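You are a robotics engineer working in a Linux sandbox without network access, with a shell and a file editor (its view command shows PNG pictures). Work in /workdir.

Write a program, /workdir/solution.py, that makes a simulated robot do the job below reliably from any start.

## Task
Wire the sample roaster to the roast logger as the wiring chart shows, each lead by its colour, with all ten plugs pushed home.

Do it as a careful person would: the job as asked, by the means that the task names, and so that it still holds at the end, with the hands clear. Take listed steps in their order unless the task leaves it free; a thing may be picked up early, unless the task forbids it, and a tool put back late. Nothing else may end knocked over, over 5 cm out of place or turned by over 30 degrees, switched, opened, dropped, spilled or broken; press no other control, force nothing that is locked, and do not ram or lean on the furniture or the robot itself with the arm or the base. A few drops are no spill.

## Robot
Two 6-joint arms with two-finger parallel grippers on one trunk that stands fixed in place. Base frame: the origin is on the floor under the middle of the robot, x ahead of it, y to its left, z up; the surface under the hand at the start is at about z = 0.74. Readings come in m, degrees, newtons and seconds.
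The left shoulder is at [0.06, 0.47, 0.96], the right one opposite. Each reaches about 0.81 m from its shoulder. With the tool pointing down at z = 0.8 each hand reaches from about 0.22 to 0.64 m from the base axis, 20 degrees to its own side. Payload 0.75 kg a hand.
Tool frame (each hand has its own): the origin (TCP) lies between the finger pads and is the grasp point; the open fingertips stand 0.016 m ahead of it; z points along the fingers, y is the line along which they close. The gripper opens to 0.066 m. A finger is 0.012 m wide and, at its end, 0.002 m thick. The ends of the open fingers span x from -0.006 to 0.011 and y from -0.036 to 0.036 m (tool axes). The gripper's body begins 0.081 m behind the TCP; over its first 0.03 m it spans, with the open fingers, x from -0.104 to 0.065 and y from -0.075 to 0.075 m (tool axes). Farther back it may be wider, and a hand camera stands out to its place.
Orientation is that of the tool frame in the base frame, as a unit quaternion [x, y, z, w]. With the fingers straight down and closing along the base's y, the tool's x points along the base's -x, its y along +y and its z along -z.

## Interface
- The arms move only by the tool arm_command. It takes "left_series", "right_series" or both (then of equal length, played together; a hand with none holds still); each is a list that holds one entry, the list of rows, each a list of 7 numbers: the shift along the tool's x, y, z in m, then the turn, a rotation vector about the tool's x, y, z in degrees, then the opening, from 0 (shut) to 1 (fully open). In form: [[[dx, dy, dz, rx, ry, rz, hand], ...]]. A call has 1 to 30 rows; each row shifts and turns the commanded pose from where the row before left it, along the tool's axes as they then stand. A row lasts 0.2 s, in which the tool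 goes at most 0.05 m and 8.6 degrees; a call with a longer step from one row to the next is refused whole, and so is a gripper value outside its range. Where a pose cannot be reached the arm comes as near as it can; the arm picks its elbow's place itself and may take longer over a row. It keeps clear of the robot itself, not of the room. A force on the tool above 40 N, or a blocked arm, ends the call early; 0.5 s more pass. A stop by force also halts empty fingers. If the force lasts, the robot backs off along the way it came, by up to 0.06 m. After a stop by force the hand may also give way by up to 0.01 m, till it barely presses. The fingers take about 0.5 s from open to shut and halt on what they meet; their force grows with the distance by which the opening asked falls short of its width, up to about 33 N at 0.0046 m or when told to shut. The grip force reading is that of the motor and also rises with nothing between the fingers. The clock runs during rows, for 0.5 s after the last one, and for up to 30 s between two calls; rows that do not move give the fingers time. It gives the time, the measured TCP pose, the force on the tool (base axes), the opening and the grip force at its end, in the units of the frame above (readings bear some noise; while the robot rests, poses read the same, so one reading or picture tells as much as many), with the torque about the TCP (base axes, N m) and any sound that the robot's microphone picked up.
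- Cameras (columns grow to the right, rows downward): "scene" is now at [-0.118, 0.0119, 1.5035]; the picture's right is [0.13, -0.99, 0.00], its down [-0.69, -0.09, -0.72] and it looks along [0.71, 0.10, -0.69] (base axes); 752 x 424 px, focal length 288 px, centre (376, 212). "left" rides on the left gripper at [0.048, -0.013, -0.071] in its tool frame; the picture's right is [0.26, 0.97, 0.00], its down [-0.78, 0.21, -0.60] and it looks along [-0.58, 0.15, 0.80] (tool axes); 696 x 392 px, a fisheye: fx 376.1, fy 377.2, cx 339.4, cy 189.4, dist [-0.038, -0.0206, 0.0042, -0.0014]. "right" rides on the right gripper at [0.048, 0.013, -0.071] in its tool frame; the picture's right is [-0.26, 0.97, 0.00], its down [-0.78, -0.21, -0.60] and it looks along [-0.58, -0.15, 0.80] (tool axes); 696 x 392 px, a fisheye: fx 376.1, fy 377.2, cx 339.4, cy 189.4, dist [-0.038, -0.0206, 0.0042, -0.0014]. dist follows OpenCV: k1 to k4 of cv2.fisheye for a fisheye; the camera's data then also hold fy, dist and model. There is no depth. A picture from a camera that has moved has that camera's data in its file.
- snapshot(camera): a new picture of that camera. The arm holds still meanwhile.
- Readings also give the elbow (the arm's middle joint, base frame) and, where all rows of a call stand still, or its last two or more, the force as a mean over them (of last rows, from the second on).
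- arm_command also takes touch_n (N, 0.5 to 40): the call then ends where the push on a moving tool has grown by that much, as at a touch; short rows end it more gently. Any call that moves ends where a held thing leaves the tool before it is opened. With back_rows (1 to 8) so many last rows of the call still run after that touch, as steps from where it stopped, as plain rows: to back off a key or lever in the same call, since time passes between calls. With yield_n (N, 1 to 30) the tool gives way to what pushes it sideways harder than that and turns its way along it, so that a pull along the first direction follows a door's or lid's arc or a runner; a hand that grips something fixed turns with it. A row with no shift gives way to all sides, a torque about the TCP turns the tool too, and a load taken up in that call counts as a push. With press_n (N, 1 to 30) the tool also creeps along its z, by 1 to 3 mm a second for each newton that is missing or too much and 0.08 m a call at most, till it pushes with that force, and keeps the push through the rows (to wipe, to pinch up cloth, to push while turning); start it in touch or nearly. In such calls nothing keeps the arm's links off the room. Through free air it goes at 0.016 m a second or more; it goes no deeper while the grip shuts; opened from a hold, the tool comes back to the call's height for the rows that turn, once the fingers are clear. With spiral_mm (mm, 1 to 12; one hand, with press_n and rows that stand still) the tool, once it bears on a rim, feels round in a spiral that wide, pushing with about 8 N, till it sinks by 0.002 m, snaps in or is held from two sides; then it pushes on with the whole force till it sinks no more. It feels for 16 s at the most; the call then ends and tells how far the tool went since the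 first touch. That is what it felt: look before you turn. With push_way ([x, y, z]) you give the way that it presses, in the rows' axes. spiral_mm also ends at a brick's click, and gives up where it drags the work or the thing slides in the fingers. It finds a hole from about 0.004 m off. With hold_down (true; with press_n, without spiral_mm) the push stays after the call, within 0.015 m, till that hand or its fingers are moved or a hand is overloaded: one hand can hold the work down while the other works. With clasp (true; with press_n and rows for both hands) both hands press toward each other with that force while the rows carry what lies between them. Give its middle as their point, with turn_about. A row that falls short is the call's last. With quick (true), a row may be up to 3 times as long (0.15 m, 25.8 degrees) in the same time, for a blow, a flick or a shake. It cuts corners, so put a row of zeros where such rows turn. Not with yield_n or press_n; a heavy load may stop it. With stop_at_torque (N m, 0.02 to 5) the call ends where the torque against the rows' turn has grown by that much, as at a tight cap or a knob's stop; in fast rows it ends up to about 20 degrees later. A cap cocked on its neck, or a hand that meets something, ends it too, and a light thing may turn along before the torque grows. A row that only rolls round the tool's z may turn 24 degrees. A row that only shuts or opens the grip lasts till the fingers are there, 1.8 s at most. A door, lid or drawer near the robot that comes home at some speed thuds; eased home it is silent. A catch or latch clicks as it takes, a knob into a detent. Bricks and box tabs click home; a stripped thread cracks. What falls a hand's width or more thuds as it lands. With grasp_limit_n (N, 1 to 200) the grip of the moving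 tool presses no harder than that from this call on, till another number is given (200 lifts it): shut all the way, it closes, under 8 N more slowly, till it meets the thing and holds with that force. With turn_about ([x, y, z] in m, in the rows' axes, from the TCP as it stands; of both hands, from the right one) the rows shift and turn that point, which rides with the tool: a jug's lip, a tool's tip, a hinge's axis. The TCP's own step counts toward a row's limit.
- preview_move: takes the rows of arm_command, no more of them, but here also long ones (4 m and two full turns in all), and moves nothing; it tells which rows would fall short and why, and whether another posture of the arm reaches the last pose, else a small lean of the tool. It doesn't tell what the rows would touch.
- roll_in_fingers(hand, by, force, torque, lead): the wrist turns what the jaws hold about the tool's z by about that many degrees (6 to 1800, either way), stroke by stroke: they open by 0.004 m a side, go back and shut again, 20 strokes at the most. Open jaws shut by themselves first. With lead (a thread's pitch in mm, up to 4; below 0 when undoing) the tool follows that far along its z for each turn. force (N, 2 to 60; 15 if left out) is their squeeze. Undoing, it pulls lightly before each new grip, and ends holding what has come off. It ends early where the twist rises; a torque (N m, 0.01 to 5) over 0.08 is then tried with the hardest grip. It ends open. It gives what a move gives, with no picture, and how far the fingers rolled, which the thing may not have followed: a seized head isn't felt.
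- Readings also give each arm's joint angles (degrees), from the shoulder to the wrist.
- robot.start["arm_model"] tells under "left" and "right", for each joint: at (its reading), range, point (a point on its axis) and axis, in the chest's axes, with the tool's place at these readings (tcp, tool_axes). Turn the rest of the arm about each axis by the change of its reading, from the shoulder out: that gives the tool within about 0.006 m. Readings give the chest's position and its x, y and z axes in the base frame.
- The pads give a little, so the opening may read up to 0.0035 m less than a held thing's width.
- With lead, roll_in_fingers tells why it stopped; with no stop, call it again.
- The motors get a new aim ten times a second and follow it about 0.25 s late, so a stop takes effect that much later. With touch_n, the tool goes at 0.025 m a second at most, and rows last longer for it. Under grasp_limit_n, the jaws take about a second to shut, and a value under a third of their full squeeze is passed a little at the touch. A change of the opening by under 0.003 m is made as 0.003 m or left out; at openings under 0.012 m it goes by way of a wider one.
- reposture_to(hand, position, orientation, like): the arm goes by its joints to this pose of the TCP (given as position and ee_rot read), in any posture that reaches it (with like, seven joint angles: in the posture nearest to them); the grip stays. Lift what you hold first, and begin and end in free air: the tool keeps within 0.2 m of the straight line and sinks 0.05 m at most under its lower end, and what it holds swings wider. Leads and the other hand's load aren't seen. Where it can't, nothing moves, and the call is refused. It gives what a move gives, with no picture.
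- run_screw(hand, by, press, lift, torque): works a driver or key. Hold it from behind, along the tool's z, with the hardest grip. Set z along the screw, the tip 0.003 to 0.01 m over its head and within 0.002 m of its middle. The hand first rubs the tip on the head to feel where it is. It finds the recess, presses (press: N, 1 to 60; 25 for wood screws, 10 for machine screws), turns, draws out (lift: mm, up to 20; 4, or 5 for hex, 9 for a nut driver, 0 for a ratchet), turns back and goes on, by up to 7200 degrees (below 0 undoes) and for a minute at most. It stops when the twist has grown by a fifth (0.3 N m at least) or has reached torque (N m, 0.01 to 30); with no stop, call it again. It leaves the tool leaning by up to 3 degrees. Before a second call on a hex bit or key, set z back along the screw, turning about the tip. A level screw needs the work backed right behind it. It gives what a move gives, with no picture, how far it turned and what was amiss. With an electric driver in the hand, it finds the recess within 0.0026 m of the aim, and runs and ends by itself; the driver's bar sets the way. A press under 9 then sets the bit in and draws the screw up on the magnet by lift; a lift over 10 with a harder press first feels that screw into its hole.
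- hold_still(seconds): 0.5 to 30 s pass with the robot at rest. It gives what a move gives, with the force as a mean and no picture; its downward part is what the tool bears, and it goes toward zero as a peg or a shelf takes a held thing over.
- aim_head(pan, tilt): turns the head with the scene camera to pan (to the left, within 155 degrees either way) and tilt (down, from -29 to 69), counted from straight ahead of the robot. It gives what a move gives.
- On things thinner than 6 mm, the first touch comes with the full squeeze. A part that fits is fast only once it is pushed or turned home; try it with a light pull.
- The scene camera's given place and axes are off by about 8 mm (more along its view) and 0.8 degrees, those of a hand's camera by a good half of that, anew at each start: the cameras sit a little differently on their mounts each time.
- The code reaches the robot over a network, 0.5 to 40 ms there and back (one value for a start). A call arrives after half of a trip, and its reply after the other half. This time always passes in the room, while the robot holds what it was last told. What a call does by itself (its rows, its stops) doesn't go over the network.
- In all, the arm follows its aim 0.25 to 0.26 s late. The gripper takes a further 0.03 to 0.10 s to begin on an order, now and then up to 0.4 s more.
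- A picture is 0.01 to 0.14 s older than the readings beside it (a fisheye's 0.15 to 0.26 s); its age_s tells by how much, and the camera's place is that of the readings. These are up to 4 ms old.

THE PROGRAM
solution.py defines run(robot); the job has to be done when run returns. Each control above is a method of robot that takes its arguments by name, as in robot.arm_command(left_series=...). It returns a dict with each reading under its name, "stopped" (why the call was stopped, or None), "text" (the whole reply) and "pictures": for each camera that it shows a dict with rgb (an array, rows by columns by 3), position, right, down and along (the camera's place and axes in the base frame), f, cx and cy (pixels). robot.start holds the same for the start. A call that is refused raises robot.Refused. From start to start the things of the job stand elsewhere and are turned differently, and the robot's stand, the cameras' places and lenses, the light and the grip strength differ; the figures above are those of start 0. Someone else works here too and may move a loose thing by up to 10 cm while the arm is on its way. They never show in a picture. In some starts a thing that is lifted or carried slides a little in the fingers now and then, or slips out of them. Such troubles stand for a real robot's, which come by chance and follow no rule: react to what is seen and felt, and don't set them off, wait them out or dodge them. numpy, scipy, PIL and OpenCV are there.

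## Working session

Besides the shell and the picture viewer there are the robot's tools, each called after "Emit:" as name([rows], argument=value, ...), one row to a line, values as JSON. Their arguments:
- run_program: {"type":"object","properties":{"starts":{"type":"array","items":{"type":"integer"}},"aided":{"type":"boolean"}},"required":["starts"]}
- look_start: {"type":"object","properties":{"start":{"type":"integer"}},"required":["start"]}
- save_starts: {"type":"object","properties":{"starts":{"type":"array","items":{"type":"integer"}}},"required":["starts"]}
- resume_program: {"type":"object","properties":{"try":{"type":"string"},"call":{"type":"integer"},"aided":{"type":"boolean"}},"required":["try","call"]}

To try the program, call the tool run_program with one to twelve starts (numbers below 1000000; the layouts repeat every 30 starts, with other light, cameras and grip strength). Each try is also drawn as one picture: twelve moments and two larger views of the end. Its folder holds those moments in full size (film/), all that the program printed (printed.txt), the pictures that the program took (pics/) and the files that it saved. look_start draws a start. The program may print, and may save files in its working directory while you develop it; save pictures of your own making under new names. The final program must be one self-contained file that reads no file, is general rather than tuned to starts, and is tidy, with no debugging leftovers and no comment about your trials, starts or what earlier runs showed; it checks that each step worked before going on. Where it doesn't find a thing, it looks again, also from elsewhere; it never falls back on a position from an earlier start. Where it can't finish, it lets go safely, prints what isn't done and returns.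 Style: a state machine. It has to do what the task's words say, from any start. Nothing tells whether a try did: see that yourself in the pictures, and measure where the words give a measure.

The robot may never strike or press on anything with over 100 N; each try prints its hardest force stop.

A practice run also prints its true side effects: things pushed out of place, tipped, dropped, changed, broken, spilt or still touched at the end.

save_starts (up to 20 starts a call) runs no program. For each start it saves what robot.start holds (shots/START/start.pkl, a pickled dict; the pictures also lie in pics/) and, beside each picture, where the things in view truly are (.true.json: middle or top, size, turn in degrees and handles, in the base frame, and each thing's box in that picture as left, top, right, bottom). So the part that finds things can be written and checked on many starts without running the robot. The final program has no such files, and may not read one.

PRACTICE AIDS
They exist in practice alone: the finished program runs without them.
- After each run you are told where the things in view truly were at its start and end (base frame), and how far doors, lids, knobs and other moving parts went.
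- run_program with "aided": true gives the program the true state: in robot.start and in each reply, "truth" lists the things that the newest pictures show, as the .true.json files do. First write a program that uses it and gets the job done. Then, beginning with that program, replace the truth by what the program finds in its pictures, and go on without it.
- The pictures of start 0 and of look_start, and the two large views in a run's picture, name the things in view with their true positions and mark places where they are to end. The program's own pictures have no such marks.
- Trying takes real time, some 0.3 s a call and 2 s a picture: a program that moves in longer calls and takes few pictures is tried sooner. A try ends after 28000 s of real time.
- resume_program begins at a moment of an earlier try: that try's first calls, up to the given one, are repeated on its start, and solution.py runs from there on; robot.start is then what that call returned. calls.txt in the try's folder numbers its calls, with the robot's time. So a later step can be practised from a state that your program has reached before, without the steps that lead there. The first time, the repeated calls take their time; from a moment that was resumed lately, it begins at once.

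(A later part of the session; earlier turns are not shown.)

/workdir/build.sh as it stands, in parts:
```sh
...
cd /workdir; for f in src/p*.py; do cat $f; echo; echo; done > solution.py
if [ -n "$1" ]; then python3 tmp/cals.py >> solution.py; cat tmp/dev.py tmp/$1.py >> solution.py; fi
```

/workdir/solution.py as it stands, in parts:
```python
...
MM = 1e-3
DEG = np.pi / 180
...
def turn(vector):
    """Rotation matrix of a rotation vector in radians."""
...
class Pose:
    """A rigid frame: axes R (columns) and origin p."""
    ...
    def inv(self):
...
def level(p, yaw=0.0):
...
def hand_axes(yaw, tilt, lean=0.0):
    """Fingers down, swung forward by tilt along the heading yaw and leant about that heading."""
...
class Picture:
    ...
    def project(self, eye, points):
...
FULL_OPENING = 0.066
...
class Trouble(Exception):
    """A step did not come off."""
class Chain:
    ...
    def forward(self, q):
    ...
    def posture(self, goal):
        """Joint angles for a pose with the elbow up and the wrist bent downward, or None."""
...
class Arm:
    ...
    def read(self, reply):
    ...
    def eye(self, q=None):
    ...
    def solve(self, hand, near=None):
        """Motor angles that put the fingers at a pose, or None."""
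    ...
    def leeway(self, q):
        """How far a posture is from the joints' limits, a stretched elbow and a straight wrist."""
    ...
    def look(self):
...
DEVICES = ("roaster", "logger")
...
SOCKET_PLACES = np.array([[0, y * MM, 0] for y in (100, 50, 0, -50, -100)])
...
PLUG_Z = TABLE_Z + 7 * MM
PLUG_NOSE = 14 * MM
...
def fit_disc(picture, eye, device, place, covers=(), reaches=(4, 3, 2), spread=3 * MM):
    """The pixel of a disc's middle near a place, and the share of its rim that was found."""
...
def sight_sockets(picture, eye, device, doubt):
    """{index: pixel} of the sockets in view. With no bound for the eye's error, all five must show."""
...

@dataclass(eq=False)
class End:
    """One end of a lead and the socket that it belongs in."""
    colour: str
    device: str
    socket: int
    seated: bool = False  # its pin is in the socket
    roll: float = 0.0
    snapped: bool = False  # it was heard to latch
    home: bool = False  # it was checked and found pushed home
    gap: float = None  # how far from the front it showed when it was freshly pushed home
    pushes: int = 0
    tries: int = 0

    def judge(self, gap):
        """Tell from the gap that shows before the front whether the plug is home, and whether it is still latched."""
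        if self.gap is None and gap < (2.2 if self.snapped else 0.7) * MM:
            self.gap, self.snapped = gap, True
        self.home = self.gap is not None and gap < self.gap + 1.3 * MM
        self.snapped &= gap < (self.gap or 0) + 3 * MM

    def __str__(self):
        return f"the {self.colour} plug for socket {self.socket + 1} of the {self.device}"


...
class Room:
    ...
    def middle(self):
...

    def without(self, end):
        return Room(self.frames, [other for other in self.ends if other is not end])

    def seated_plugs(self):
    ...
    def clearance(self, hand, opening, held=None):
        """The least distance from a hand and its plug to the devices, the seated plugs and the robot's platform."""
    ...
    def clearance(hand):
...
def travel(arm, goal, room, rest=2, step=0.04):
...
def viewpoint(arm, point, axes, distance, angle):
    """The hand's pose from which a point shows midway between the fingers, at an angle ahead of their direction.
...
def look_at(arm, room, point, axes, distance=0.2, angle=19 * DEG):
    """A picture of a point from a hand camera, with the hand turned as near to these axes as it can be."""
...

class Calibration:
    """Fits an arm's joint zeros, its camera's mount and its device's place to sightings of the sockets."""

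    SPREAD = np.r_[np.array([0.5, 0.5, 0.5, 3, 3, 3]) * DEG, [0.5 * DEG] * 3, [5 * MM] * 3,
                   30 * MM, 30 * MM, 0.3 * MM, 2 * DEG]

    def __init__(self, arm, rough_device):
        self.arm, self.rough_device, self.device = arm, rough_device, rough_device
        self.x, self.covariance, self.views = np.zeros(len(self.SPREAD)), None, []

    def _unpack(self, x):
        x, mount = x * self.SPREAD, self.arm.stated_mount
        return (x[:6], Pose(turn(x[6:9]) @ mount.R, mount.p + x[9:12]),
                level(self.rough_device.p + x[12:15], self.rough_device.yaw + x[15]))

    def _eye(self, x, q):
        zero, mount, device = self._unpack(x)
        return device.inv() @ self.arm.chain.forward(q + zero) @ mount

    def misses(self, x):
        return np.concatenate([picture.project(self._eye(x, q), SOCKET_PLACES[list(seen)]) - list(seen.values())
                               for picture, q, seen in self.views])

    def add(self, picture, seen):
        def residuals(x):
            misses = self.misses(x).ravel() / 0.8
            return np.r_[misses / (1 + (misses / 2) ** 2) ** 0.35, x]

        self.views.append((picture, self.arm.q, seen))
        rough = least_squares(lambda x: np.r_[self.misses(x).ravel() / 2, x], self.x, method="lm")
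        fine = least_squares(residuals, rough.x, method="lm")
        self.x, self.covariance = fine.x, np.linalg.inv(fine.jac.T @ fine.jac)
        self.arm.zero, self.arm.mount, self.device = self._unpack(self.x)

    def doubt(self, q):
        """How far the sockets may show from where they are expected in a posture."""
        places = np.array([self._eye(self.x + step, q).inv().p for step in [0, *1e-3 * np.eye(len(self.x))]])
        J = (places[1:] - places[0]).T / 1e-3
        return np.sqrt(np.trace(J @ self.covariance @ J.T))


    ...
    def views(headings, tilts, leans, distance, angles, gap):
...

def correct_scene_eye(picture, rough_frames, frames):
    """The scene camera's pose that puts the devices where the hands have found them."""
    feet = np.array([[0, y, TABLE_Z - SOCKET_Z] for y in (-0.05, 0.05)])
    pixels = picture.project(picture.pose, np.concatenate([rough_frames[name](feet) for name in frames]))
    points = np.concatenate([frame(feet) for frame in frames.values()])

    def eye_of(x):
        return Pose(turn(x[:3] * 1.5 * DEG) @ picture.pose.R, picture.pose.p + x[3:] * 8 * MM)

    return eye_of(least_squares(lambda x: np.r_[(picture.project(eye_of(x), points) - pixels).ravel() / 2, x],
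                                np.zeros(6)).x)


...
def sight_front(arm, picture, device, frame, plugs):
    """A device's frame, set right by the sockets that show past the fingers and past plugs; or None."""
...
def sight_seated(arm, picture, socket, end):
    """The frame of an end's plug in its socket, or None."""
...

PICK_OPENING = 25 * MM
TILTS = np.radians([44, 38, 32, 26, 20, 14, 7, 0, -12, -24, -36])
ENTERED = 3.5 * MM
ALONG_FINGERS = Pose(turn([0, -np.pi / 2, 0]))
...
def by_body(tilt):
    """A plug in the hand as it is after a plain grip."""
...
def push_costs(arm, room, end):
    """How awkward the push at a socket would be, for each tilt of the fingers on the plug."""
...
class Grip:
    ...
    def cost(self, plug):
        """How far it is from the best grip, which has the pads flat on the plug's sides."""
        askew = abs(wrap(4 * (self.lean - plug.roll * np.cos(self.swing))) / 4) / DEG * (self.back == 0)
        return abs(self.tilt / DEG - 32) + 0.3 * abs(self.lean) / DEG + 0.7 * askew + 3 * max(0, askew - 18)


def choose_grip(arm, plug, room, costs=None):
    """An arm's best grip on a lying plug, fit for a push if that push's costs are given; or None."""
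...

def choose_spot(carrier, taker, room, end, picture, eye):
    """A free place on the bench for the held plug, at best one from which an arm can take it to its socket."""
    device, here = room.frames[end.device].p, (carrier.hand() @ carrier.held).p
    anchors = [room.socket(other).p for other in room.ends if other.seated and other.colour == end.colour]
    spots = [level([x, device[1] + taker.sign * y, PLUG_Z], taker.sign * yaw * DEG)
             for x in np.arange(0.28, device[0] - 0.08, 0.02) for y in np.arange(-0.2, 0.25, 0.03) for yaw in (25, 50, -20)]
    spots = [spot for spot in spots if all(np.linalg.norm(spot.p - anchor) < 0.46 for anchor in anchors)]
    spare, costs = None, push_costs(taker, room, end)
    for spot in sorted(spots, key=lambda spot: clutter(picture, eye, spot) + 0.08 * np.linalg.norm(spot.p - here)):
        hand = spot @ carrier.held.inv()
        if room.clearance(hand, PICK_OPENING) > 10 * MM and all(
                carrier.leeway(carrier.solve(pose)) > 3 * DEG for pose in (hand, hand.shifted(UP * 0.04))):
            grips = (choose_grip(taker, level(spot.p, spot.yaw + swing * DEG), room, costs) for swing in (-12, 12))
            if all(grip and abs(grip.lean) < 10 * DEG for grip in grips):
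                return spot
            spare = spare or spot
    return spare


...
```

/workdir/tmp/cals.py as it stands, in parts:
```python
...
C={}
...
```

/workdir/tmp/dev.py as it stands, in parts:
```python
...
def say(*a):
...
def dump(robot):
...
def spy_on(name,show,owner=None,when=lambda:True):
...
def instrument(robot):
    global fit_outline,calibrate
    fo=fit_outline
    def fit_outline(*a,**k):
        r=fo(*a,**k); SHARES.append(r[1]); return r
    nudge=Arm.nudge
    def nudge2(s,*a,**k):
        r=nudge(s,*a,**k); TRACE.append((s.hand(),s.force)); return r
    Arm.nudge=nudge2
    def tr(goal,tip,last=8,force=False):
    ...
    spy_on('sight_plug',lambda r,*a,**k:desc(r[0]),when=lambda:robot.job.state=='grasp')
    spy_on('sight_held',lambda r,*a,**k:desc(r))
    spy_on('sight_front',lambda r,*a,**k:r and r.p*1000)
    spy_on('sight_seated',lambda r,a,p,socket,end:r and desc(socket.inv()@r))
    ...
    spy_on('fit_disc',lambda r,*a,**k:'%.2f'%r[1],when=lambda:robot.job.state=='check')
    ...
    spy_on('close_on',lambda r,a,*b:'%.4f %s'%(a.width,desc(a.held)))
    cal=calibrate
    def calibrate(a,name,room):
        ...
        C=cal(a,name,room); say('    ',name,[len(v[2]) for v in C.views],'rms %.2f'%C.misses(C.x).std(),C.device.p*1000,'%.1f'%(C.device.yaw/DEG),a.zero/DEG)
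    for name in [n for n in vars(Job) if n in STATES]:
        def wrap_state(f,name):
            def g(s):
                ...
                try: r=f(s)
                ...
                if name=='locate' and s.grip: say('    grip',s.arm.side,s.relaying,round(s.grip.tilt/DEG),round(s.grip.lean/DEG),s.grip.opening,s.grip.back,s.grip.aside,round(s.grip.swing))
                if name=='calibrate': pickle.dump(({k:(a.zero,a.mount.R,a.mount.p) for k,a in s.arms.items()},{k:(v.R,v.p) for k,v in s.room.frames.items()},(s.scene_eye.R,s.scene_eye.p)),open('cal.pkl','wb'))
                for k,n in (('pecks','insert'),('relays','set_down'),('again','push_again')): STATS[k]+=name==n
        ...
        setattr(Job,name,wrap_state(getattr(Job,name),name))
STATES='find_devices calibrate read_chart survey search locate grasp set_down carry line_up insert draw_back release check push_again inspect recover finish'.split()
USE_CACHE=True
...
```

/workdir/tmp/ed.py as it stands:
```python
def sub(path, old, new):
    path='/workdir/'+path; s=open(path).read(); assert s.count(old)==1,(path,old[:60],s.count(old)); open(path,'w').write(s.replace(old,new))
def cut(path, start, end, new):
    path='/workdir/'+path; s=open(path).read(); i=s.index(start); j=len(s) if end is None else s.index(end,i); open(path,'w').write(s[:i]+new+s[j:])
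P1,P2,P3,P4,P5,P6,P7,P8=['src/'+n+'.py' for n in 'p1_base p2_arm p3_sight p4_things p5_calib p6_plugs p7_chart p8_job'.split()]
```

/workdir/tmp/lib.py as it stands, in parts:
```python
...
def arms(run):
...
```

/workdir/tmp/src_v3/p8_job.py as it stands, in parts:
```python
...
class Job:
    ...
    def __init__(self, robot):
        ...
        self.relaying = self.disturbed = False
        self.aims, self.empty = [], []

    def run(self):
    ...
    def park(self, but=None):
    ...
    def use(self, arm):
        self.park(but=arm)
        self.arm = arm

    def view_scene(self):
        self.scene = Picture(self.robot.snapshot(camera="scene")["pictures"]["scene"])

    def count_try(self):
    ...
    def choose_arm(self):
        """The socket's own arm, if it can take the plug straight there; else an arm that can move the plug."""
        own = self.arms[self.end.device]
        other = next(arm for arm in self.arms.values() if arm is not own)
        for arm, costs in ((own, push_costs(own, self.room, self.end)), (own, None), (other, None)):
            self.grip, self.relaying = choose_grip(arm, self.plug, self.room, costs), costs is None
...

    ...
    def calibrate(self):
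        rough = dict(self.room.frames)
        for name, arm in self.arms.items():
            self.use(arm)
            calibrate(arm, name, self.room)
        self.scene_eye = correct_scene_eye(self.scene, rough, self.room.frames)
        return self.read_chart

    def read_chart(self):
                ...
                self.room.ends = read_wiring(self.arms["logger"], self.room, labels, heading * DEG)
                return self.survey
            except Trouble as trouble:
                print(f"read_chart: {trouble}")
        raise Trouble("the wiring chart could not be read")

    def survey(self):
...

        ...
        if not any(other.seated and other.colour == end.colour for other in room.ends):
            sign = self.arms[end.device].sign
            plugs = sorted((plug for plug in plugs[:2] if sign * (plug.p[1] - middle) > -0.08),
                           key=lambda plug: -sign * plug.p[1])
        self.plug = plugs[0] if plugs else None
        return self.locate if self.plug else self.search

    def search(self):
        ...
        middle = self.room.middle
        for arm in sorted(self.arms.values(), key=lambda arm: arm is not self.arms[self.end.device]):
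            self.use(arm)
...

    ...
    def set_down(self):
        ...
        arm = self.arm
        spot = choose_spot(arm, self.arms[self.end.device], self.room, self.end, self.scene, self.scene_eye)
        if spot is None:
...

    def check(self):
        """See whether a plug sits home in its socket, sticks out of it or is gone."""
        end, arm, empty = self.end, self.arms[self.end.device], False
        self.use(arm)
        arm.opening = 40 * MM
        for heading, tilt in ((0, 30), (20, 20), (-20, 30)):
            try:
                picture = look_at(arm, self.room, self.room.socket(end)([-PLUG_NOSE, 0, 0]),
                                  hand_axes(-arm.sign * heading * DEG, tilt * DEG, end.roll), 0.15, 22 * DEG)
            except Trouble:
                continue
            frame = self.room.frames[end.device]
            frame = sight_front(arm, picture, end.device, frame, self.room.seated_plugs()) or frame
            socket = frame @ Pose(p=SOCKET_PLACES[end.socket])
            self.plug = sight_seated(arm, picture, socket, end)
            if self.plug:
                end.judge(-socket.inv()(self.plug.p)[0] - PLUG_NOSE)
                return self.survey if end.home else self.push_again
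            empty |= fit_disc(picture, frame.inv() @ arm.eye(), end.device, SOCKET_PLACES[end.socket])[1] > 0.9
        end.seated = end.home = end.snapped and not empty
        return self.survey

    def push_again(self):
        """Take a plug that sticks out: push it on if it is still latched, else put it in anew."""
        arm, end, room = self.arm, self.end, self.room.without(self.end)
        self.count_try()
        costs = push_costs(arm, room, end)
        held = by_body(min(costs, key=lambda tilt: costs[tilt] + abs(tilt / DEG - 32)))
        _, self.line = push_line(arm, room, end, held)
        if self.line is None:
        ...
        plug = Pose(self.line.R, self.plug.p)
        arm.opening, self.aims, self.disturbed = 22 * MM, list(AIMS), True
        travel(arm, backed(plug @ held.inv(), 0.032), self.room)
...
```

```bash
cd /workdir/tmp && cat > ed50.py <<'E'
from ed import *
cut(P5,'class Calibration:','def correct_scene_eye','''class Calibration:
    """Fits an arm's joint zeros, its camera's mount and the devices' frames to its sightings of the sockets.

    The frames take up what is left of the arm's errors, so each arm has its own.
    """

    SPREAD = np.r_[np.array([0.5, 0.5, 0.5, 3, 3, 3]) * DEG, [0.5 * DEG] * 3, [5 * MM] * 3,
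                   [30 * MM, 30 * MM, 0.3 * MM, 2 * DEG] * len(DEVICES)]

    def __init__(self, arm, rough_frames):
        self.arm, self.rough_frames, self.frames = arm, dict(rough_frames), dict(rough_frames)
        self.x, self.covariance, self.views = np.zeros(len(self.SPREAD)), None, []

    def _unpack(self, x):
        x, mount = x * self.SPREAD, self.arm.stated_mount
        frames = {name: level(rough.p + off[:3], rough.yaw + off[3])
                  for (name, rough), off in zip(self.rough_frames.items(), x[12:].reshape(-1, 4))}
        return x[:6], Pose(turn(x[6:9]) @ mount.R, mount.p + x[9:12]), frames

    def _eye(self, x, name, q):
        zero, mount, frames = self._unpack(x)
        return frames[name].inv() @ self.arm.chain.forward(q + zero) @ mount

    def _misses(self, x):
        return np.concatenate([picture.project(self._eye(x, name, q), SOCKET_PLACES[list(seen)]) - list(seen.values())
                               for name, q, picture, seen in self.views]).ravel()

    def _refit(self):
        def residuals(x):
            misses = self._misses(x) / 0.8
            return np.r_[misses / (1 + (misses / 2) ** 2) ** 0.35, x]

        rough = least_squares(lambda x: np.r_[self._misses(x) / 2, x], self.x, method="lm")
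        fine = least_squares(residuals, rough.x, method="lm")
        self.x, self.covariance = fine.x, np.linalg.inv(fine.jac.T @ fine.jac)
        self.arm.zero, self.arm.mount, frames = self._unpack(self.x)
        self.frames.update({name: frames[name] for name, *_ in self.views})

    def _doubt(self, name, q):
        """How far a device's sockets may show from where they are expected in a posture."""
        places = np.array([self._eye(self.x + step, name, q).inv().p for step in [0, *1e-3 * np.eye(len(self.x))]])
        J = (places[1:] - places[0]).T / 1e-3
        return np.sqrt(np.trace(J @ self.covariance @ J.T))

    def _viewpoints(self, name, room, axes, distance, angles, gap):
        for *degrees, angle in itertools.product(*axes, angles):
            hand = viewpoint(self.arm, self.frames[name].p, hand_axes(*np.radians(degrees)), distance, angle * DEG)
            q = self.arm.solve(hand) if room.clearance(hand, self.arm.opening) > gap else None
            if self.arm.leeway(q) > 5 * DEG and abs(q[3]) < 90 * DEG:
                yield hand, q

    def _look_from(self, hand, name, room, first):
        try:
            travel(self.arm, hand, room)
        except Trouble:
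            return False
        picture = self.arm.look()
        seen = sight_sockets(picture, self.frames[name].inv() @ self.arm.eye(), name, None if first else 0.02)
        if len(seen) < (5 if first else 3):
            return False
        self.views.append((name, self.arm.q, picture, seen))
        self._refit()
        return True

    def measure(self, name, room, distances):
        """Look at all of a device's sockets from afar, then from these distances on the sides that tell the most."""
        self.arm.opening, distances, tried = FULL_OPENING, list(distances), []
        afar = self._viewpoints(name, room, ([0], (33, 22), [0]), 0.39, (18, 14, 22, 10, 26, 42, 6, 30), 0.06)
        if not any(self._look_from(hand, name, room, first=True) for hand, _ in afar):
            raise Trouble(f"the {self.arm.side} hand did not find the sockets of the {name}")
        sides = (-35, -15, 0, 15, 35), (15, 30, 42), (-20, 0, 20)
        for _ in range(len(distances) + 4):
            choice = [(self._doubt(name, q), hand, q) for distance in distances[:1]
                      for hand, q in self._viewpoints(name, room, sides, distance, [21], 0.025)
                      if all(np.abs(q - other).max() > 10 * DEG for other in tried)]
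            if not choice:
                break
            _, hand, q = max(choice, key=lambda view: view[0] if view[0] < 9 * MM else -view[0])
            tried.append(q)
            if self._look_from(hand, name, room, first=False):
                distances.pop(0)


''')
sub(P4,'''    tries: int = 0
''','''    tries: int = 0
    arm: Arm = None  # the one that pushes it home
''')
sub(P6,'''def choose_spot(carrier, taker, room, end, picture, eye):
    """A free place on the bench for the held plug, at best one from which an arm can take it to its socket."""
    device, here = room.frames[end.device].p, (carrier.hand() @ carrier.held).p
''','''def choose_spot(carrier, room, end, picture, eye):
    """A free place on the bench for the held plug, at best one from which its arm can take it to its socket."""
    device, here, side = room.frames[end.device].p, (carrier.hand() @ carrier.held).p, room.side(end)
''')
sub(P6,'''    spots = [level([x, device[1] + taker.sign * y, PLUG_Z], taker.sign * yaw * DEG)
             for x in np.arange(0.28, device[0] - 0.08, 0.02) for y in np.arange(-0.2, 0.25, 0.03) for yaw in (25, 50, -20)]
''','''    spots = [level([x, device[1] + side * y, PLUG_Z], side * yaw * DEG) for yaw in (25, 50, -20)
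             for x in np.arange(0.28, device[0] - 0.08, 0.02) for y in np.arange(-0.2, 0.25, 0.03)]
''')
sub(P6,'''push_costs(taker, room, end)
''','''push_costs(end.arm, room, end)
''')
sub(P6,'''            grips = (choose_grip(taker, level(spot.p, spot.yaw + swing * DEG), room, costs) for swing in (-12, 12))
''','''            grips = (choose_grip(end.arm, level(spot.p, spot.yaw + swing * DEG), room, costs) for swing in (-12, 12))
''')
sub(P4,'''    def without(self, end):
''','''    def side(self, end):
        """1 if an end's device is the left one, else -1."""
        return np.sign(self.frames[end.device].p[1] - self.middle[1])

    def without(self, end):
''')
sub(P8,'''        self.aims, self.empty = [], []
''','''        self.calibrations, self.aims, self.empty = {}, [], []
''')
sub(P8,'''        self.park(but=arm)
        self.arm = arm
''','''        self.park(but=arm)
        self.arm, self.room.frames = arm, self.calibrations[arm].frames

    def other(self, arm):
        return next(other for other in self.arms.values() if other is not arm)
''')
sub(P8,'''        own = self.arms[self.end.device]
        other = next(arm for arm in self.arms.values() if arm is not own)
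''','''        own, other = self.end.arm, self.other(self.end.arm)
''')
sub(P8,'''        rough = dict(self.room.frames)
        for name, arm in self.arms.items():
            self.use(arm)
            calibrate(arm, name, self.room)
        self.scene_eye = correct_scene_eye(self.scene, rough, self.room.frames)
        return self.read_chart
''','''        rough, frames = self.room.frames, {}
        self.calibrations = {arm: Calibration(arm, rough) for arm in self.arms.values()}
        for name, arm in self.arms.items():
            self.use(arm)
            self.calibrations[arm].measure(name, self.room, (0.25, 0.25, 0.25, 0.16, 0.25, 0.16))
            frames[name] = self.room.frames[name]
        for calibration in self.calibrations.values():
            calibration.frames.update(frames)
        self.scene_eye = correct_scene_eye(self.scene, rough, frames)
        return self.read_chart
''')
sub(P8,'''                return self.survey
            except Trouble as trouble:
                print(f"read_chart: {trouble}")
        raise Trouble("the wiring chart could not be read")
''','''                return self.share_out
            except Trouble as trouble:
                print(f"read_chart: {trouble}")
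        raise Trouble("the wiring chart could not be read")

    def share_out(self):
        """Give each socket to the arm on its side, unless the other one pushes much better there and can see it."""
        for end in self.room.ends:
            end.arm = self.arms[end.device]
        for name, own in self.arms.items():
            other = self.other(own)
            far = [end for end in self.room.ends if end.device == name
                   and best_push(other, self.room, end)[0] + 14 < best_push(own, self.room, end)[0]]
            if far:
                self.use(other)
                self.calibrations[other].measure(name, self.room, (0.25, 0.18))
                for end in far:
                    end.arm = other
        return self.survey
''')
sub(P6,'''@dataclass
class Grip:''','''def best_push(arm, room, end):
    """How awkward the best push at a socket is, and the tilt of the fingers for it."""
    return min((cost + abs(tilt / DEG - BEST_TILT), tilt) for tilt, cost in push_costs(arm, room, end).items())


@dataclass
class Grip:''')
sub(P6,'''return abs(self.tilt / DEG - 32) +''','''return abs(self.tilt / DEG - BEST_TILT) +''')
sub(P6,'''ENTERED = ''','''BEST_TILT = 32
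ENTERED = ''')
sub(P8,'''        costs = push_costs(arm, room, end)
        held = by_body(min(costs, key=lambda tilt: costs[tilt] + abs(tilt / DEG - 32)))
''','''        held = by_body(best_push(arm, room, end)[1])
''')
sub(P8,'''            sign = self.arms[end.device].sign
            plugs = sorted((plug for plug in plugs[:2] if sign * (plug.p[1] - middle) > -0.08),
                           key=lambda plug: -sign * plug.p[1])
''','''            side = room.side(end)
            plugs = sorted((plug for plug in plugs[:2] if side * (plug.p[1] - middle) > -0.08),
                           key=lambda plug: -side * plug.p[1])
''')
sub(P8,'''choose_spot(arm, self.arms[self.end.device], self.room,''','''choose_spot(arm, self.room,''')
cut(P8,'    def check(self):','    def push_again','''    def check(self):
        """See whether a plug sits home in its socket, sticks out of it or is gone."""
        end, arm, gap, empty = self.end, self.end.arm, None, False
        self.use(arm)
        arm.opening = REGRIP_OPENING
        for heading, tilt in ((0, 30), (20, 20), (-20, 30)):
            try:
                picture = look_at(arm, self.room, self.room.socket(end)([-PLUG_NOSE, 0, 0]),
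                                  hand_axes(-arm.sign * heading * DEG, tilt * DEG, end.roll), 0.15)
            except Trouble:
                continue
            frame = self.room.frames[end.device]
            front = sight_front(arm, picture, end.device, frame, self.room.seated_plugs())
            socket = (front or frame) @ Pose(p=SOCKET_PLACES[end.socket])
            plug = sight_seated(arm, picture, socket, end)
            if plug is None:
                empty |= fit_disc(picture, socket.inv() @ arm.eye(), end.device, np.zeros(3))[1] > 0.9
                continue
            self.plug, gap = plug, -socket.inv()(plug.p)[0] - PLUG_NOSE
            if front:
                break
        if gap is None:
            end.seated = end.home = end.snapped and not empty
            return self.survey
        end.judge(gap)
        return self.survey if end.home else self.push_again

''')
sub(P8,'''arm.opening, self.aims, self.disturbed = 22 * MM,''','''arm.opening, self.aims, self.disturbed = REGRIP_OPENING,''')
sub(P6,'''PICK_OPENING = 25 * MM
''','''PICK_OPENING = 25 * MM
REGRIP_OPENING = 22 * MM
''')
sub(P8,'''key=lambda arm: arm is not self.arms[self.end.device]):''','''key=lambda arm: arm.sign != self.room.side(self.end)):''')
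cut('tmp/dev.py','    cal=calibrate','    for name in [n for n in vars(Job)',"""    spy_on('measure',lambda r,C,name,*a:'%s %s %s rms %.2f %s %.1f %s'%(C.arm.side,name,[len(v[3]) for v in C.views],C._misses(C.x).std(),C.frames[name].p*1000,C.frames[name].yaw/DEG,C.arm.zero/DEG),Calibration)
""")
sub('tmp/dev.py','global fit_outline,calibrate','global fit_outline')
sub('tmp/dev.py',"if name=='calibrate': pickle.dump(","if name=='share_out': say('    arms',*[e.arm.side[0] for e in s.room.ends])\n                if name in('calibrate','share_out'): pickle.dump(")
sub('tmp/dev.py',"read_chart survey","read_chart share_out survey")
E
python3 ed50.py && cd .. && sed -i 's/python3 tmp\/cals.py >> solution.py; //' build.sh && ./build.sh full && python3 -m pyflakes solution.py 2>/dev/null | head; python3 -c "import ast;ast.parse(open('solution.py').read())"; grep -n "self.arms\[" src/p8_job.py
```

```text
16:        self.arm, self.room = self.arms["roaster"], Room({})
106:                self.room.ends = read_wiring(self.arms["logger"], self.room, labels, heading * DEG)
115:            end.arm = self.arms[end.device]
```

Emit:
run_program(starts=[74,83,60,70,71,88], aided=true)

```text
start 74: the program ran to its end; ended at 822 s after 669 calls; force stops 0; side effects: none; picture: runs/033_start74/film.png
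truly, at the start (base frame, m): yellow lead middle [0.406, 0.047, 0.744]; yellow plug middle [0.374, 0.347, 0.747], turned -1.0 degrees; yellow plug middle [0.446, -0.253, 0.747], turned 7.0 degrees; green lead middle [0.457, 0.133, 0.743]; green plug middle [0.457, 0.418, 0.747], turned 27.0 degrees; green plug middle [0.472, -0.153, 0.747], turned 22.0 degrees; white lead middle [0.443, 0.22, 0.744]; white plug middle [0.415, 0.521, 0.747], turned 5.0 degrees; white plug middle [0.471, -0.081, 0.747], turned 6.0 degrees; blue lead middle [0.343, 0.23, 0.743]; blue plug middle [0.316, 0.53, 0.747], turned 5.0 degrees; blue plug middle [0.369, -0.07, 0.747], turned 5.0 degrees; red lead middle [0.38, 0.107, 0.743]; red plug middle [0.392, 0.405, 0.747], turned 7.0 degrees; red plug middle [0.344, -0.192, 0.747], turned -8.0 degrees
truly, at the end (base frame, m): yellow lead middle [0.393, 0.215, 0.757]; yellow plug middle [0.524, 0.395, 0.785], turned -90.0 degrees; yellow plug middle [0.524, 0.035, 0.785], turned 89.0 degrees; green lead middle [0.422, 0.147, 0.756]; green plug middle [0.524, 0.345, 0.785], turned -90.0 degrees; green plug middle [0.524, -0.015, 0.785], turned 90.0 degrees; white lead middle [0.428, 0.216, 0.758]; white plug middle [0.524, 0.295, 0.785], turned -90.0 degrees; white plug middle [0.524, 0.085, 0.785], turned 91.0 degrees; blue lead middle [0.392, 0.07, 0.759]; blue plug middle [0.522, 0.245, 0.785], turned -90.0 degrees; blue plug middle [0.522, -0.115, 0.785], turned 90.0 degrees; red lead middle [0.42, 0.047, 0.757]; red plug middle [0.522, 0.195, 0.785], turned -90.0 degrees; red plug middle [0.522, -0.065, 0.785], turned 90.0 degrees; new ring burr middle [0.376, -0.45, 0.751], turned -90.0 degrees
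All ten plugs are home.
{'pecks': 10, 'snaps': np.int64(10), 'relays': 0, 'troubles': 0, 'again': 0}

start 83: the program ran to its end; ended at 922 s after 748 calls; force stops 0; side effects: none; picture: runs/033_start83/film.png
truly, at the start (base frame, m): yellow lead middle [0.386, 0.263, 0.743]; yellow plug middle [0.404, 0.557, 0.747], turned -19.0 degrees; yellow plug middle [0.375, -0.033, 0.747], turned -10.0 degrees; green lead middle [0.444, 0.026, 0.743]; green plug middle [0.494, 0.325, 0.747], turned -9.0 degrees; green plug middle [0.394, -0.273, 0.747], turned -9.0 degrees; white lead middle [0.392, 0.233, 0.743]; white plug middle [0.354, 0.532, 0.747], turned 3.0 degrees; white plug middle [0.445, -0.064, 0.747], turned 9.0 degrees; blue lead middle [0.284, 0.213, 0.743]; blue plug middle [0.299, 0.513, 0.747], turned -3.0 degrees; blue plug middle [0.269, -0.087, 0.747], turned -3.0 degrees; red lead middle [0.359, 0.088, 0.744]; red plug middle [0.438, 0.375, 0.747], turned -11.0 degrees; red plug middle [0.303, -0.205, 0.747], turned -12.0 degrees
truly, at the end (base frame, m): yellow lead middle [0.392, 0.217, 0.759]; yellow plug middle [0.524, 0.395, 0.785], turned -90.0 degrees; yellow plug middle [0.524, 0.035, 0.785], turned 91.0 degrees; green lead middle [0.399, 0.154, 0.756]; green plug middle [0.524, 0.345, 0.785], turned -90.0 degrees; green plug middle [0.524, -0.015, 0.785], turned 91.0 degrees; white lead middle [0.377, 0.217, 0.758]; white plug middle [0.524, 0.295, 0.785], turned -90.0 degrees; white plug middle [0.524, 0.085, 0.785], turned 90.0 degrees; blue lead middle [0.392, 0.071, 0.762]; blue plug middle [0.522, 0.245, 0.785], turned -90.0 degrees; blue plug middle [0.522, -0.115, 0.785], turned 90.0 degrees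; red lead middle [0.379, 0.057, 0.758]; red plug middle [0.522, 0.195, 0.785], turned -90.0 degrees; red plug middle [0.522, -0.065, 0.785], turned 90.0 degrees; new ring burr middle [0.376, -0.45, 0.751], turned -90.0 degrees
grasp: something is in the way of the fingers
grasp: something is in the way of the fingers
All ten plugs are home.
{'pecks': 10, 'snaps': np.int64(10), 'relays': 1, 'troubles': 2, 'again': 0}

start 60: the program ran to its end; ended at 947 s after 783 calls; force stops 4, the hardest at 40 N; side effects: none; picture: runs/033_start60/film.png
truly, at the start (base frame, m): yellow lead middle [0.346, 0.24, 0.743]; yellow plug middle [0.366, 0.542, 0.747], turned -4.0 degrees; yellow plug middle [0.326, -0.063, 0.747], turned -4.0 degrees; green lead middle [0.491, 0.148, 0.743]; green plug middle [0.513, 0.45, 0.747], turned -4.0 degrees; green plug middle [0.471, -0.154, 0.747], turned 1.0 degrees; white lead middle [0.294, 0.078, 0.743]; white plug middle [0.288, 0.377, 0.747], turned -3.0 degrees; white plug middle [0.301, -0.221, 0.747], turned -1.0 degrees; blue lead middle [0.289, 0.075, 0.744]; blue plug middle [0.33, 0.371, 0.747], turned -8.0 degrees; blue plug middle [0.246, -0.221, 0.747], turned -7.0 degrees; red lead middle [0.451, 0.22, 0.743]; red plug middle [0.413, 0.519, 0.747], turned 7.0 degrees; red plug middle [0.492, -0.078, 0.747], turned 11.0 degrees
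truly, at the end (base frame, m): yellow lead middle [0.394, 0.203, 0.757]; yellow plug middle [0.524, 0.395, 0.785], turned -90.0 degrees; yellow plug middle [0.524, 0.035, 0.785], turned 90.0 degrees; green lead middle [0.397, 0.174, 0.757]; green plug middle [0.524, 0.345, 0.785], turned -90.0 degrees; green plug middle [0.524, -0.015, 0.785], turned 91.0 degrees; white lead middle [0.376, 0.173, 0.757]; white plug middle [0.524, 0.295, 0.785], turned -90.0 degrees; white plug middle [0.524, 0.085, 0.785], turned 90.0 degrees; blue lead middle [0.391, 0.072, 0.759]; blue plug middle [0.522, 0.245, 0.785], turned -90.0 degrees; blue plug middle [0.522, -0.115, 0.785], turned 89.0 degrees; red lead middle [0.392, 0.107, 0.76]; red plug middle [0.522, 0.195, 0.785], turned -90.0 degrees; red plug middle [0.522, -0.065, 0.785], turned 90.0 degrees; new ring burr middle [0.376, -0.45, 0.751], turned -90.0 degrees
All ten plugs are home.
{'pecks': 12, 'snaps': np.int64(10), 'relays': 0, 'troubles': 0, 'again': 2}

start 70: the program ran to its end; ended at 888 s after 717 calls; force stops 0; side effects: none; picture: runs/033_start70/film.png
truly, at the start (base frame, m): yellow lead middle [0.292, 0.069, 0.743]; yellow plug middle [0.319, 0.371, 0.747], turned -6.0 degrees; yellow plug middle [0.261, -0.232, 0.747], turned -14.0 degrees; green lead middle [0.395, 0.03, 0.744]; green plug middle [0.424, 0.315, 0.747], turned 23.0 degrees; green plug middle [0.338, -0.259, 0.747], turned -9.0 degrees; white lead middle [0.464, 0.006, 0.743]; white plug middle [0.503, 0.306, 0.747], turned -7.0 degrees; white plug middle [0.425, -0.295, 0.747], turned -7.0 degrees; blue lead middle [0.25, 0.136, 0.743]; blue plug middle [0.243, 0.437, 0.747], turned 2.0 degrees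; blue plug middle [0.256, -0.165, 0.747], turned 0.0 degrees; red lead middle [0.394, 0.102, 0.743]; red plug middle [0.381, 0.399, 0.747], turned 3.0 degrees; red plug middle [0.406, -0.195, 0.747], turned -2.0 degrees
truly, at the end (base frame, m): yellow lead middle [0.392, 0.215, 0.759]; yellow plug middle [0.524, 0.395, 0.785], turned -90.0 degrees; yellow plug middle [0.524, 0.035, 0.785], turned 89.0 degrees; green lead middle [0.397, 0.175, 0.757]; green plug middle [0.524, 0.345, 0.785], turned -90.0 degrees; green plug middle [0.524, -0.015, 0.785], turned 91.0 degrees; white lead middle [0.388, 0.141, 0.758]; white plug middle [0.524, 0.295, 0.785], turned -90.0 degrees; white plug middle [0.524, 0.085, 0.785], turned 90.0 degrees; blue lead middle [0.391, 0.07, 0.762]; blue plug middle [0.522, 0.245, 0.785], turned -90.0 degrees; blue plug middle [0.522, -0.115, 0.785], turned 89.0 degrees; red lead middle [0.38, 0.081, 0.757]; red plug middle [0.522, 0.195, 0.785], turned -90.0 degrees; red plug middle [0.522, -0.065, 0.785], turned 90.0 degrees; new ring burr middle [0.376, -0.45, 0.751], turned -90.0 degrees
All ten plugs are home.
{'pecks': 10, 'snaps': np.int64(10), 'relays': 1, 'troubles': 0, 'again': 0}

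start 71: the program ran to its end; ended at 1142 s after 886 calls; force stops 0; side effects: none; picture: runs/033_start71/film.png
truly, at the start (base frame, m): yellow lead middle [0.431, 0.04, 0.743]; yellow plug middle [0.437, 0.342, 0.747], turned 3.0 degrees; yellow plug middle [0.396, -0.261, 0.747], turned -8.0 degrees; green lead middle [0.474, 0.125, 0.743]; green plug middle [0.493, 0.427, 0.747], turned -4.0 degrees; green plug middle [0.455, -0.178, 0.747], turned -4.0 degrees; white lead middle [0.316, 0.135, 0.743]; white plug middle [0.324, 0.438, 0.747], turned -2.0 degrees; white plug middle [0.308, -0.168, 0.747], turned -2.0 degrees; blue lead middle [0.341, 0.212, 0.743]; blue plug middle [0.348, 0.512, 0.747], turned -2.0 degrees; blue plug middle [0.332, -0.089, 0.747], turned -2.0 degrees; red lead middle [0.417, 0.224, 0.743]; red plug middle [0.426, 0.523, 0.747], turned -1.0 degrees; red plug middle [0.379, -0.073, 0.747], turned -15.0 degrees
truly, at the end (base frame, m): yellow lead middle [0.396, 0.2, 0.757]; yellow plug middle [0.524, 0.395, 0.785], turned -90.0 degrees; yellow plug middle [0.524, 0.035, 0.785], turned 91.0 degrees; green lead middle [0.411, 0.186, 0.759]; green plug middle [0.524, 0.345, 0.785], turned -90.0 degrees; green plug middle [0.524, -0.015, 0.785], turned 90.0 degrees; white lead middle [0.373, 0.19, 0.758]; white plug middle [0.524, 0.295, 0.785], turned -90.0 degrees; white plug middle [0.524, 0.085, 0.785], turned 90.0 degrees; blue lead middle [0.4, 0.084, 0.76]; blue plug middle [0.522, 0.245, 0.785], turned -90.0 degrees; blue plug middle [0.522, -0.115, 0.785], turned 90.0 degrees; red lead middle [0.396, 0.087, 0.758]; red plug middle [0.522, 0.195, 0.785], turned -90.0 degrees; red plug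 middle [0.522, -0.065, 0.785], turned 90.0 degrees; new ring burr middle [0.376, -0.45, 0.751], turned -90.0 degrees
grasp: something is in the way of the fingers
grasp: something is in the way of the fingers
grasp: something is in the way of the fingers
grasp: something is in the way of the fingers
grasp: something is in the way of the fingers
All ten plugs are home.
{'pecks': 11, 'snaps': np.int64(10), 'relays': 1, 'troubles': 5, 'again': 0}

start 88: the program ran to its end; ended at 879 s after 710 calls; force stops 0; side effects: none; picture: runs/033_start88/film.png
truly, at the start (base frame, m): yellow lead middle [0.329, 0.048, 0.743]; yellow plug middle [0.338, 0.351, 0.747], turned -2.0 degrees; yellow plug middle [0.319, -0.255, 0.747], turned -2.0 degrees; green lead middle [0.504, 0.111, 0.743]; green plug middle [0.508, 0.413, 0.747], turned -1.0 degrees; green plug middle [0.501, -0.192, 0.747], turned -1.0 degrees; white lead middle [0.449, 0.073, 0.743]; white plug middle [0.469, 0.375, 0.747], turned -4.0 degrees; white plug middle [0.428, -0.23, 0.747], turned -4.0 degrees; blue lead middle [0.304, 0.153, 0.743]; blue plug middle [0.341, 0.451, 0.747], turned -7.0 degrees; blue plug middle [0.267, -0.146, 0.747], turned -7.0 degrees; red lead middle [0.439, 0.201, 0.743]; red plug middle [0.497, 0.496, 0.747], turned -10.0 degrees; red plug middle [0.38, -0.094, 0.747], turned -11.0 degrees
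truly, at the end (base frame, m): yellow lead middle [0.394, 0.206, 0.758]; yellow plug middle [0.524, 0.395, 0.785], turned -90.0 degrees; yellow plug middle [0.524, 0.035, 0.785], turned 91.0 degrees; green lead middle [0.441, 0.165, 0.756]; green plug middle [0.524, 0.345, 0.785], turned -90.0 degrees; green plug middle [0.524, -0.015, 0.785], turned 91.0 degrees; white lead middle [0.378, 0.165, 0.758]; white plug middle [0.524, 0.295, 0.785], turned -90.0 degrees; white plug middle [0.524, 0.085, 0.785], turned 90.0 degrees; blue lead middle [0.392, 0.07, 0.76]; blue plug middle [0.522, 0.245, 0.785], turned -90.0 degrees; blue plug middle [0.522, -0.115, 0.785], turned 90.0 degrees; red lead middle [0.412, 0.092, 0.758]; red plug middle [0.522, 0.195, 0.785], turned -90.0 degrees; red plug middle [0.522, -0.064, 0.785], turned -81.0 degrees; new ring burr middle [0.376, -0.45, 0.751], turned -90.0 degrees
All ten plugs are home.
{'pecks': 10, 'snaps': np.int64(10), 'relays': 1, 'troubles': 0, 'again': 0}
```

```bash
cd /workdir && C=1 W=170 tmp/sum.sh 033_start74 033_start83 033_start60 033_start70 033_start71 033_start88 | grep -v pair_off; grep -h "arms " runs/033_*/notes.txt
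```

```text
== 033_start74 {'pecks': 10, 'snaps': np.int64(10), 'relays': 0, 'troubles': 0, 'again': 0}
143:     sight_held None #62 0.37 0.39 0.40 0.43 0.29 0.31
  seat: -13.8 -14.1 -14.4 -13.8 -13.3 -14.4 -13.6 -13.6 -13.7 -13.3 -13.9 -14.9 -14.5 -14. -13.7 -14.1 -13.7 -13.6 -13.7 -13.3 
  maxN: 24 26 24 22 23 36 35 29 34 31
     measure left roaster [5, 5, 4, 5, 3, 5, 4] rms 0.29 [527.9 297.4 782.6] 0.4 [-0.1  0.3  0.3 -0.1  1.4  2. ] #7 1.00 1.00 1.00
     measure right logger [5, 4, 4, 5, 4, 5, 3] rms 0.41 [525.9  -5.7 782.5] 0.4 [ 0.   0.1 -0.5  2.8  1.8 -3.5] #14 1.00 1.00 1.0
     measure left logger [5, 5, 4, 5, 3, 5, 4, 5, 4, 4] rms 0.31 [530.5 -11.6 782.2] 0.3 [-0.3  0.1  0.4 -0.1  1.3  1.9] #22 1.00 
    arms l l l r l l l r l r
== 033_start83 {'pecks': 10, 'snaps': np.int64(10), 'relays': 1, 'troubles': 2, 'again': 0}
88:    grip left True -12 -12 0.025 0.0 0.0 0
94:262 set_down the green plug for socket 2 of the roaster
201:  TROUBLE something is in the way of the fingers w0.0248 #82
211:  TROUBLE something is in the way of the fingers w0.0248 #85
  seat: -13.5 -14. -14.4 -13.8 -12.9 -13.5 -13.6 -13.7 -13.6 -13. -13.9 -14.8 -15.1 -14.3 -13.5 -13.7 -13.3 -13.4 -13.6 -13.2 
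  maxN: 26 24 27 21 27 25 31 33 30 25
     measure left roaster [5, 4, 4, 4, 4, 5, 3] rms 0.24 [532.9 290.  782.5] 0.0 [-0.2  0.7 -0.9  2.1  1.4  0.8] #7 1.00 1.00 1.00
     measure right logger [5, 4, 4, 5, 3, 5, 3] rms 0.27 [545.2 -20.9 782.5] -0.5 [ 0.1  0.8 -0.5 -1.8 -1.3 -2.1] #18 1.00 1.00 1.
     measure left logger [5, 4, 4, 4, 4, 5, 3, 5, 5, 3] rms 0.30 [532.4 -19.  782.2] 0.1 [-0.4  0.5 -0.8  2.1  1.3  0.7] #26 1.00 
    arms l r l r l l l r l r
== 033_start60 {'pecks': 12, 'snaps': np.int64(10), 'relays': 0, 'troubles': 0, 'again': 2}
141:     sight_held None #63 0.22 0.29 0.16 0.14 0.41 0.58
143:     sight_held None #64 0.38 0.46 0.23 0.13 0.57 0.50
174:      TEXT 464 ['stopped in row 2 (right hand): the force on the tool passed its limit at 40 N (the readings are from after the']
180:469 push_again the yellow plug for socket 2 of the logger
191:      TEXT 518 ['stopped in row 2 (right hand): the force on the tool passed its limit at 40 N (the readings are from after the']
197:523 push_again the yellow plug for socket 2 of the logger
208:      TEXT 571 ['heard: snap', 'stopped in row 2 (right hand): the force on the tool passed its limit at 40 N (the readings are from after the']
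209:      TEXT 577 ['stopped in row 2 (right hand): the force on the tool passed its limit at 40 N (the readings are from after the']
  seat: -13.6 -14.3 -14.6 -13.7 -14.4 -14.2 -18.7 -18.5 -13.4 -13.8 -13.6 -13. -14.6 -14.6 -14.8 -14.2 -14.4 -13.8 -13.3 -13.5 -13.6 -13.3 
  maxN: 23 28 22 25 29 28 40 35 34 0 29 31 29
     measure left roaster [5, 4, 4, 5, 5, 5, 3] rms 0.35 [533.2 305.6 782.6] 1.4 [-0.   0.6 -0.4 -2.8  2.  -2.8] #7 1.00 1.00 1.00
     measure right logger [5, 5, 5, 4, 4, 4, 4] rms 0.24 [538.7 -22.9 782.5] -0.0 [ 0.2  0.3  0.2 -3.3  0.5  1.5] #17 1.00 1.00 1.
     measure left logger [5, 4, 4, 5, 5, 5, 3, 5, 5, 3] rms 0.37 [538.4  -4.4 782.2] 1.1 [-0.   0.4 -0.3 -2.8  1.9 -2.9] #24 1.00 
    arms l r l r l l l r l r
== 033_start70 {'pecks': 10, 'snaps': np.int64(10), 'relays': 1, 'troubles': 0, 'again': 0}
136:    grip right True 32 0 0.025 0.0 0.0 0
141:     sight_held None #63 0.49 0.49 0.50 0.20 0.45 0.48
142:376 set_down the white plug for socket 1 of the logger
  seat: -13.5 -13.9 -14.2 -13.7 -14.5 -13.5 -13.9 -13.6 -13.4 -13.2 -13.9 -14.3 -14.7 -14.1 -14.3 -13.8 -13.5 -13.5 -13.5 -13.3 
  maxN: 24 28 22 31 26 30 32 30 36 29
     measure left roaster [5, 4, 4, 5, 5, 5, 3] rms 0.21 [539.5 288.8 782.5] -0.4 [-0.1  0.1  0.1  2.2 -1.7  2. ] #7 1.00 1.00 1.0
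     measure right logger [5, 5, 5, 4, 3, 4, 3] rms 0.19 [535.2 -11.3 782.5] 0.4 [-0.   0.3 -0.2  1.1 -0.3 -2.8] #17 1.00 1.00 1.0
     measure left logger [5, 4, 4, 5, 5, 5, 3, 5, 4, 3] rms 0.31 [537.2 -21.9 782.3] -0.3 [-0.2 -0.   0.1  2.2 -1.8  2. ] #24 1.00
    arms l l l r l l l r l r
== 033_start71 {'pecks': 11, 'snaps': np.int64(10), 'relays': 1, 'troubles': 5, 'again': 0}
117:311 set_down the yellow plug for socket 1 of the roaster
154:     sight_held None #66 0.50 0.41 0.26 0.21 0.48 0.44
177:  TROUBLE something is in the way of the fingers w0.0248 #72
187:  TROUBLE something is in the way of the fingers w0.0251 #75
197:  TROUBLE something is in the way of the fingers w0.0248 #78
207:  TROUBLE something is in the way of the fingers w0.0248 #81
217:  TROUBLE something is in the way of the fingers w0.0248 #84
332:     sight_seated None #116 0.11 0.11 0.10 0.10 0.09 0.09
333:     fit_disc 1.00 #116 1.00
335:     sight_seated None #117 0.06 0.06 0.06 0.06 0.15 0.15
336:     fit_disc 1.00 #117 1.00
338:     sight_seated None #118 0.11 0.11 0.05 0.05 0.14 0.14
339:     fit_disc 1.00 #118 1.00
  seat: -13.6 -14.1 -14.5 -13.9 -13.6 -14.1 -13.8 -13.4 -12.7 -13.9 -14. -14.5 -14.9 -14.3 -13.6 -14. -13.6 -13.2 -13.6 -14. -14. -14.9 -14.8 -14. -14.5 -13.7 -13.7 -13.6 -13.2 -14.1 
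  maxN: 32 31 24 19 29 29 32 32 32 33 29
     measure left roaster [5, 4, 5, 5, 5, 5, 3] rms 0.27 [540.5 292.2 782.5] 0.0 [-0.1  0.2  0.2  1.1 -1.9  4.3] #7 1.00 1.00 1.00
     measure right logger [5, 4, 5, 5, 4, 5, 3] rms 0.24 [547.4 -27.  782.5] -1.1 [ 0.2  0.4 -0.2 -3.8 -1.  -1.1] #16 1.00 1.00 1.
     measure left logger [5, 4, 5, 5, 5, 5, 3, 5, 5, 3] rms 0.29 [539.7 -17.2 782.3] -0.2 [-0.1  0.2  0.1  1.1 -1.8  4.3] #23 1.00
    arms l r l r l l l r l r
== 033_start88 {'pecks': 10, 'snaps': np.int64(10), 'relays': 1, 'troubles': 0, 'again': 0}
136:    grip right True 32 0 0.025 0.0 0.0 0
142:371 set_down the white plug for socket 1 of the logger
  seat: -13.6 -14.2 -14.1 -13.5 -14.5 -13.8 -13.4 -13.5 -13.7 -13.1 -14. -14.3 -14.5 -14.1 -14.4 -13.6 -13.4 -13.4 -13.6 -13.2 
  maxN: 26 25 29 27 30 31 29 33 28 36
     measure left roaster [5, 5, 4, 5, 3, 5, 4] rms 0.22 [541.1 293.3 782.5] -0.1 [-0.1  0.4 -0.2  0.8 -1.6 -3.8] #7 1.00 1.00 1.0
     measure right logger [5, 4, 4, 3, 3, 4, 3] rms 0.37 [535.6 -20.4 782.5] -0.5 [ 0.1  0.3  0.  -2.   1.2  2. ] #14 1.00 1.00 1.
     measure left logger [5, 5, 4, 5, 3, 5, 4, 5, 5, 3] rms 0.30 [541.9 -16.2 782.2] -0.1 [-0.2  0.2 -0.2  0.9 -1.7 -3.8] #21 1.00
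    arms l r l r l l l r l r
    arms l r l r l l l r l r
    arms l l l r l l l r l r
    arms l r l r l l l r l r
    arms l l l r l l l r l r
    arms l r l r l l l r l r
    arms l r l r l l l r l r
```

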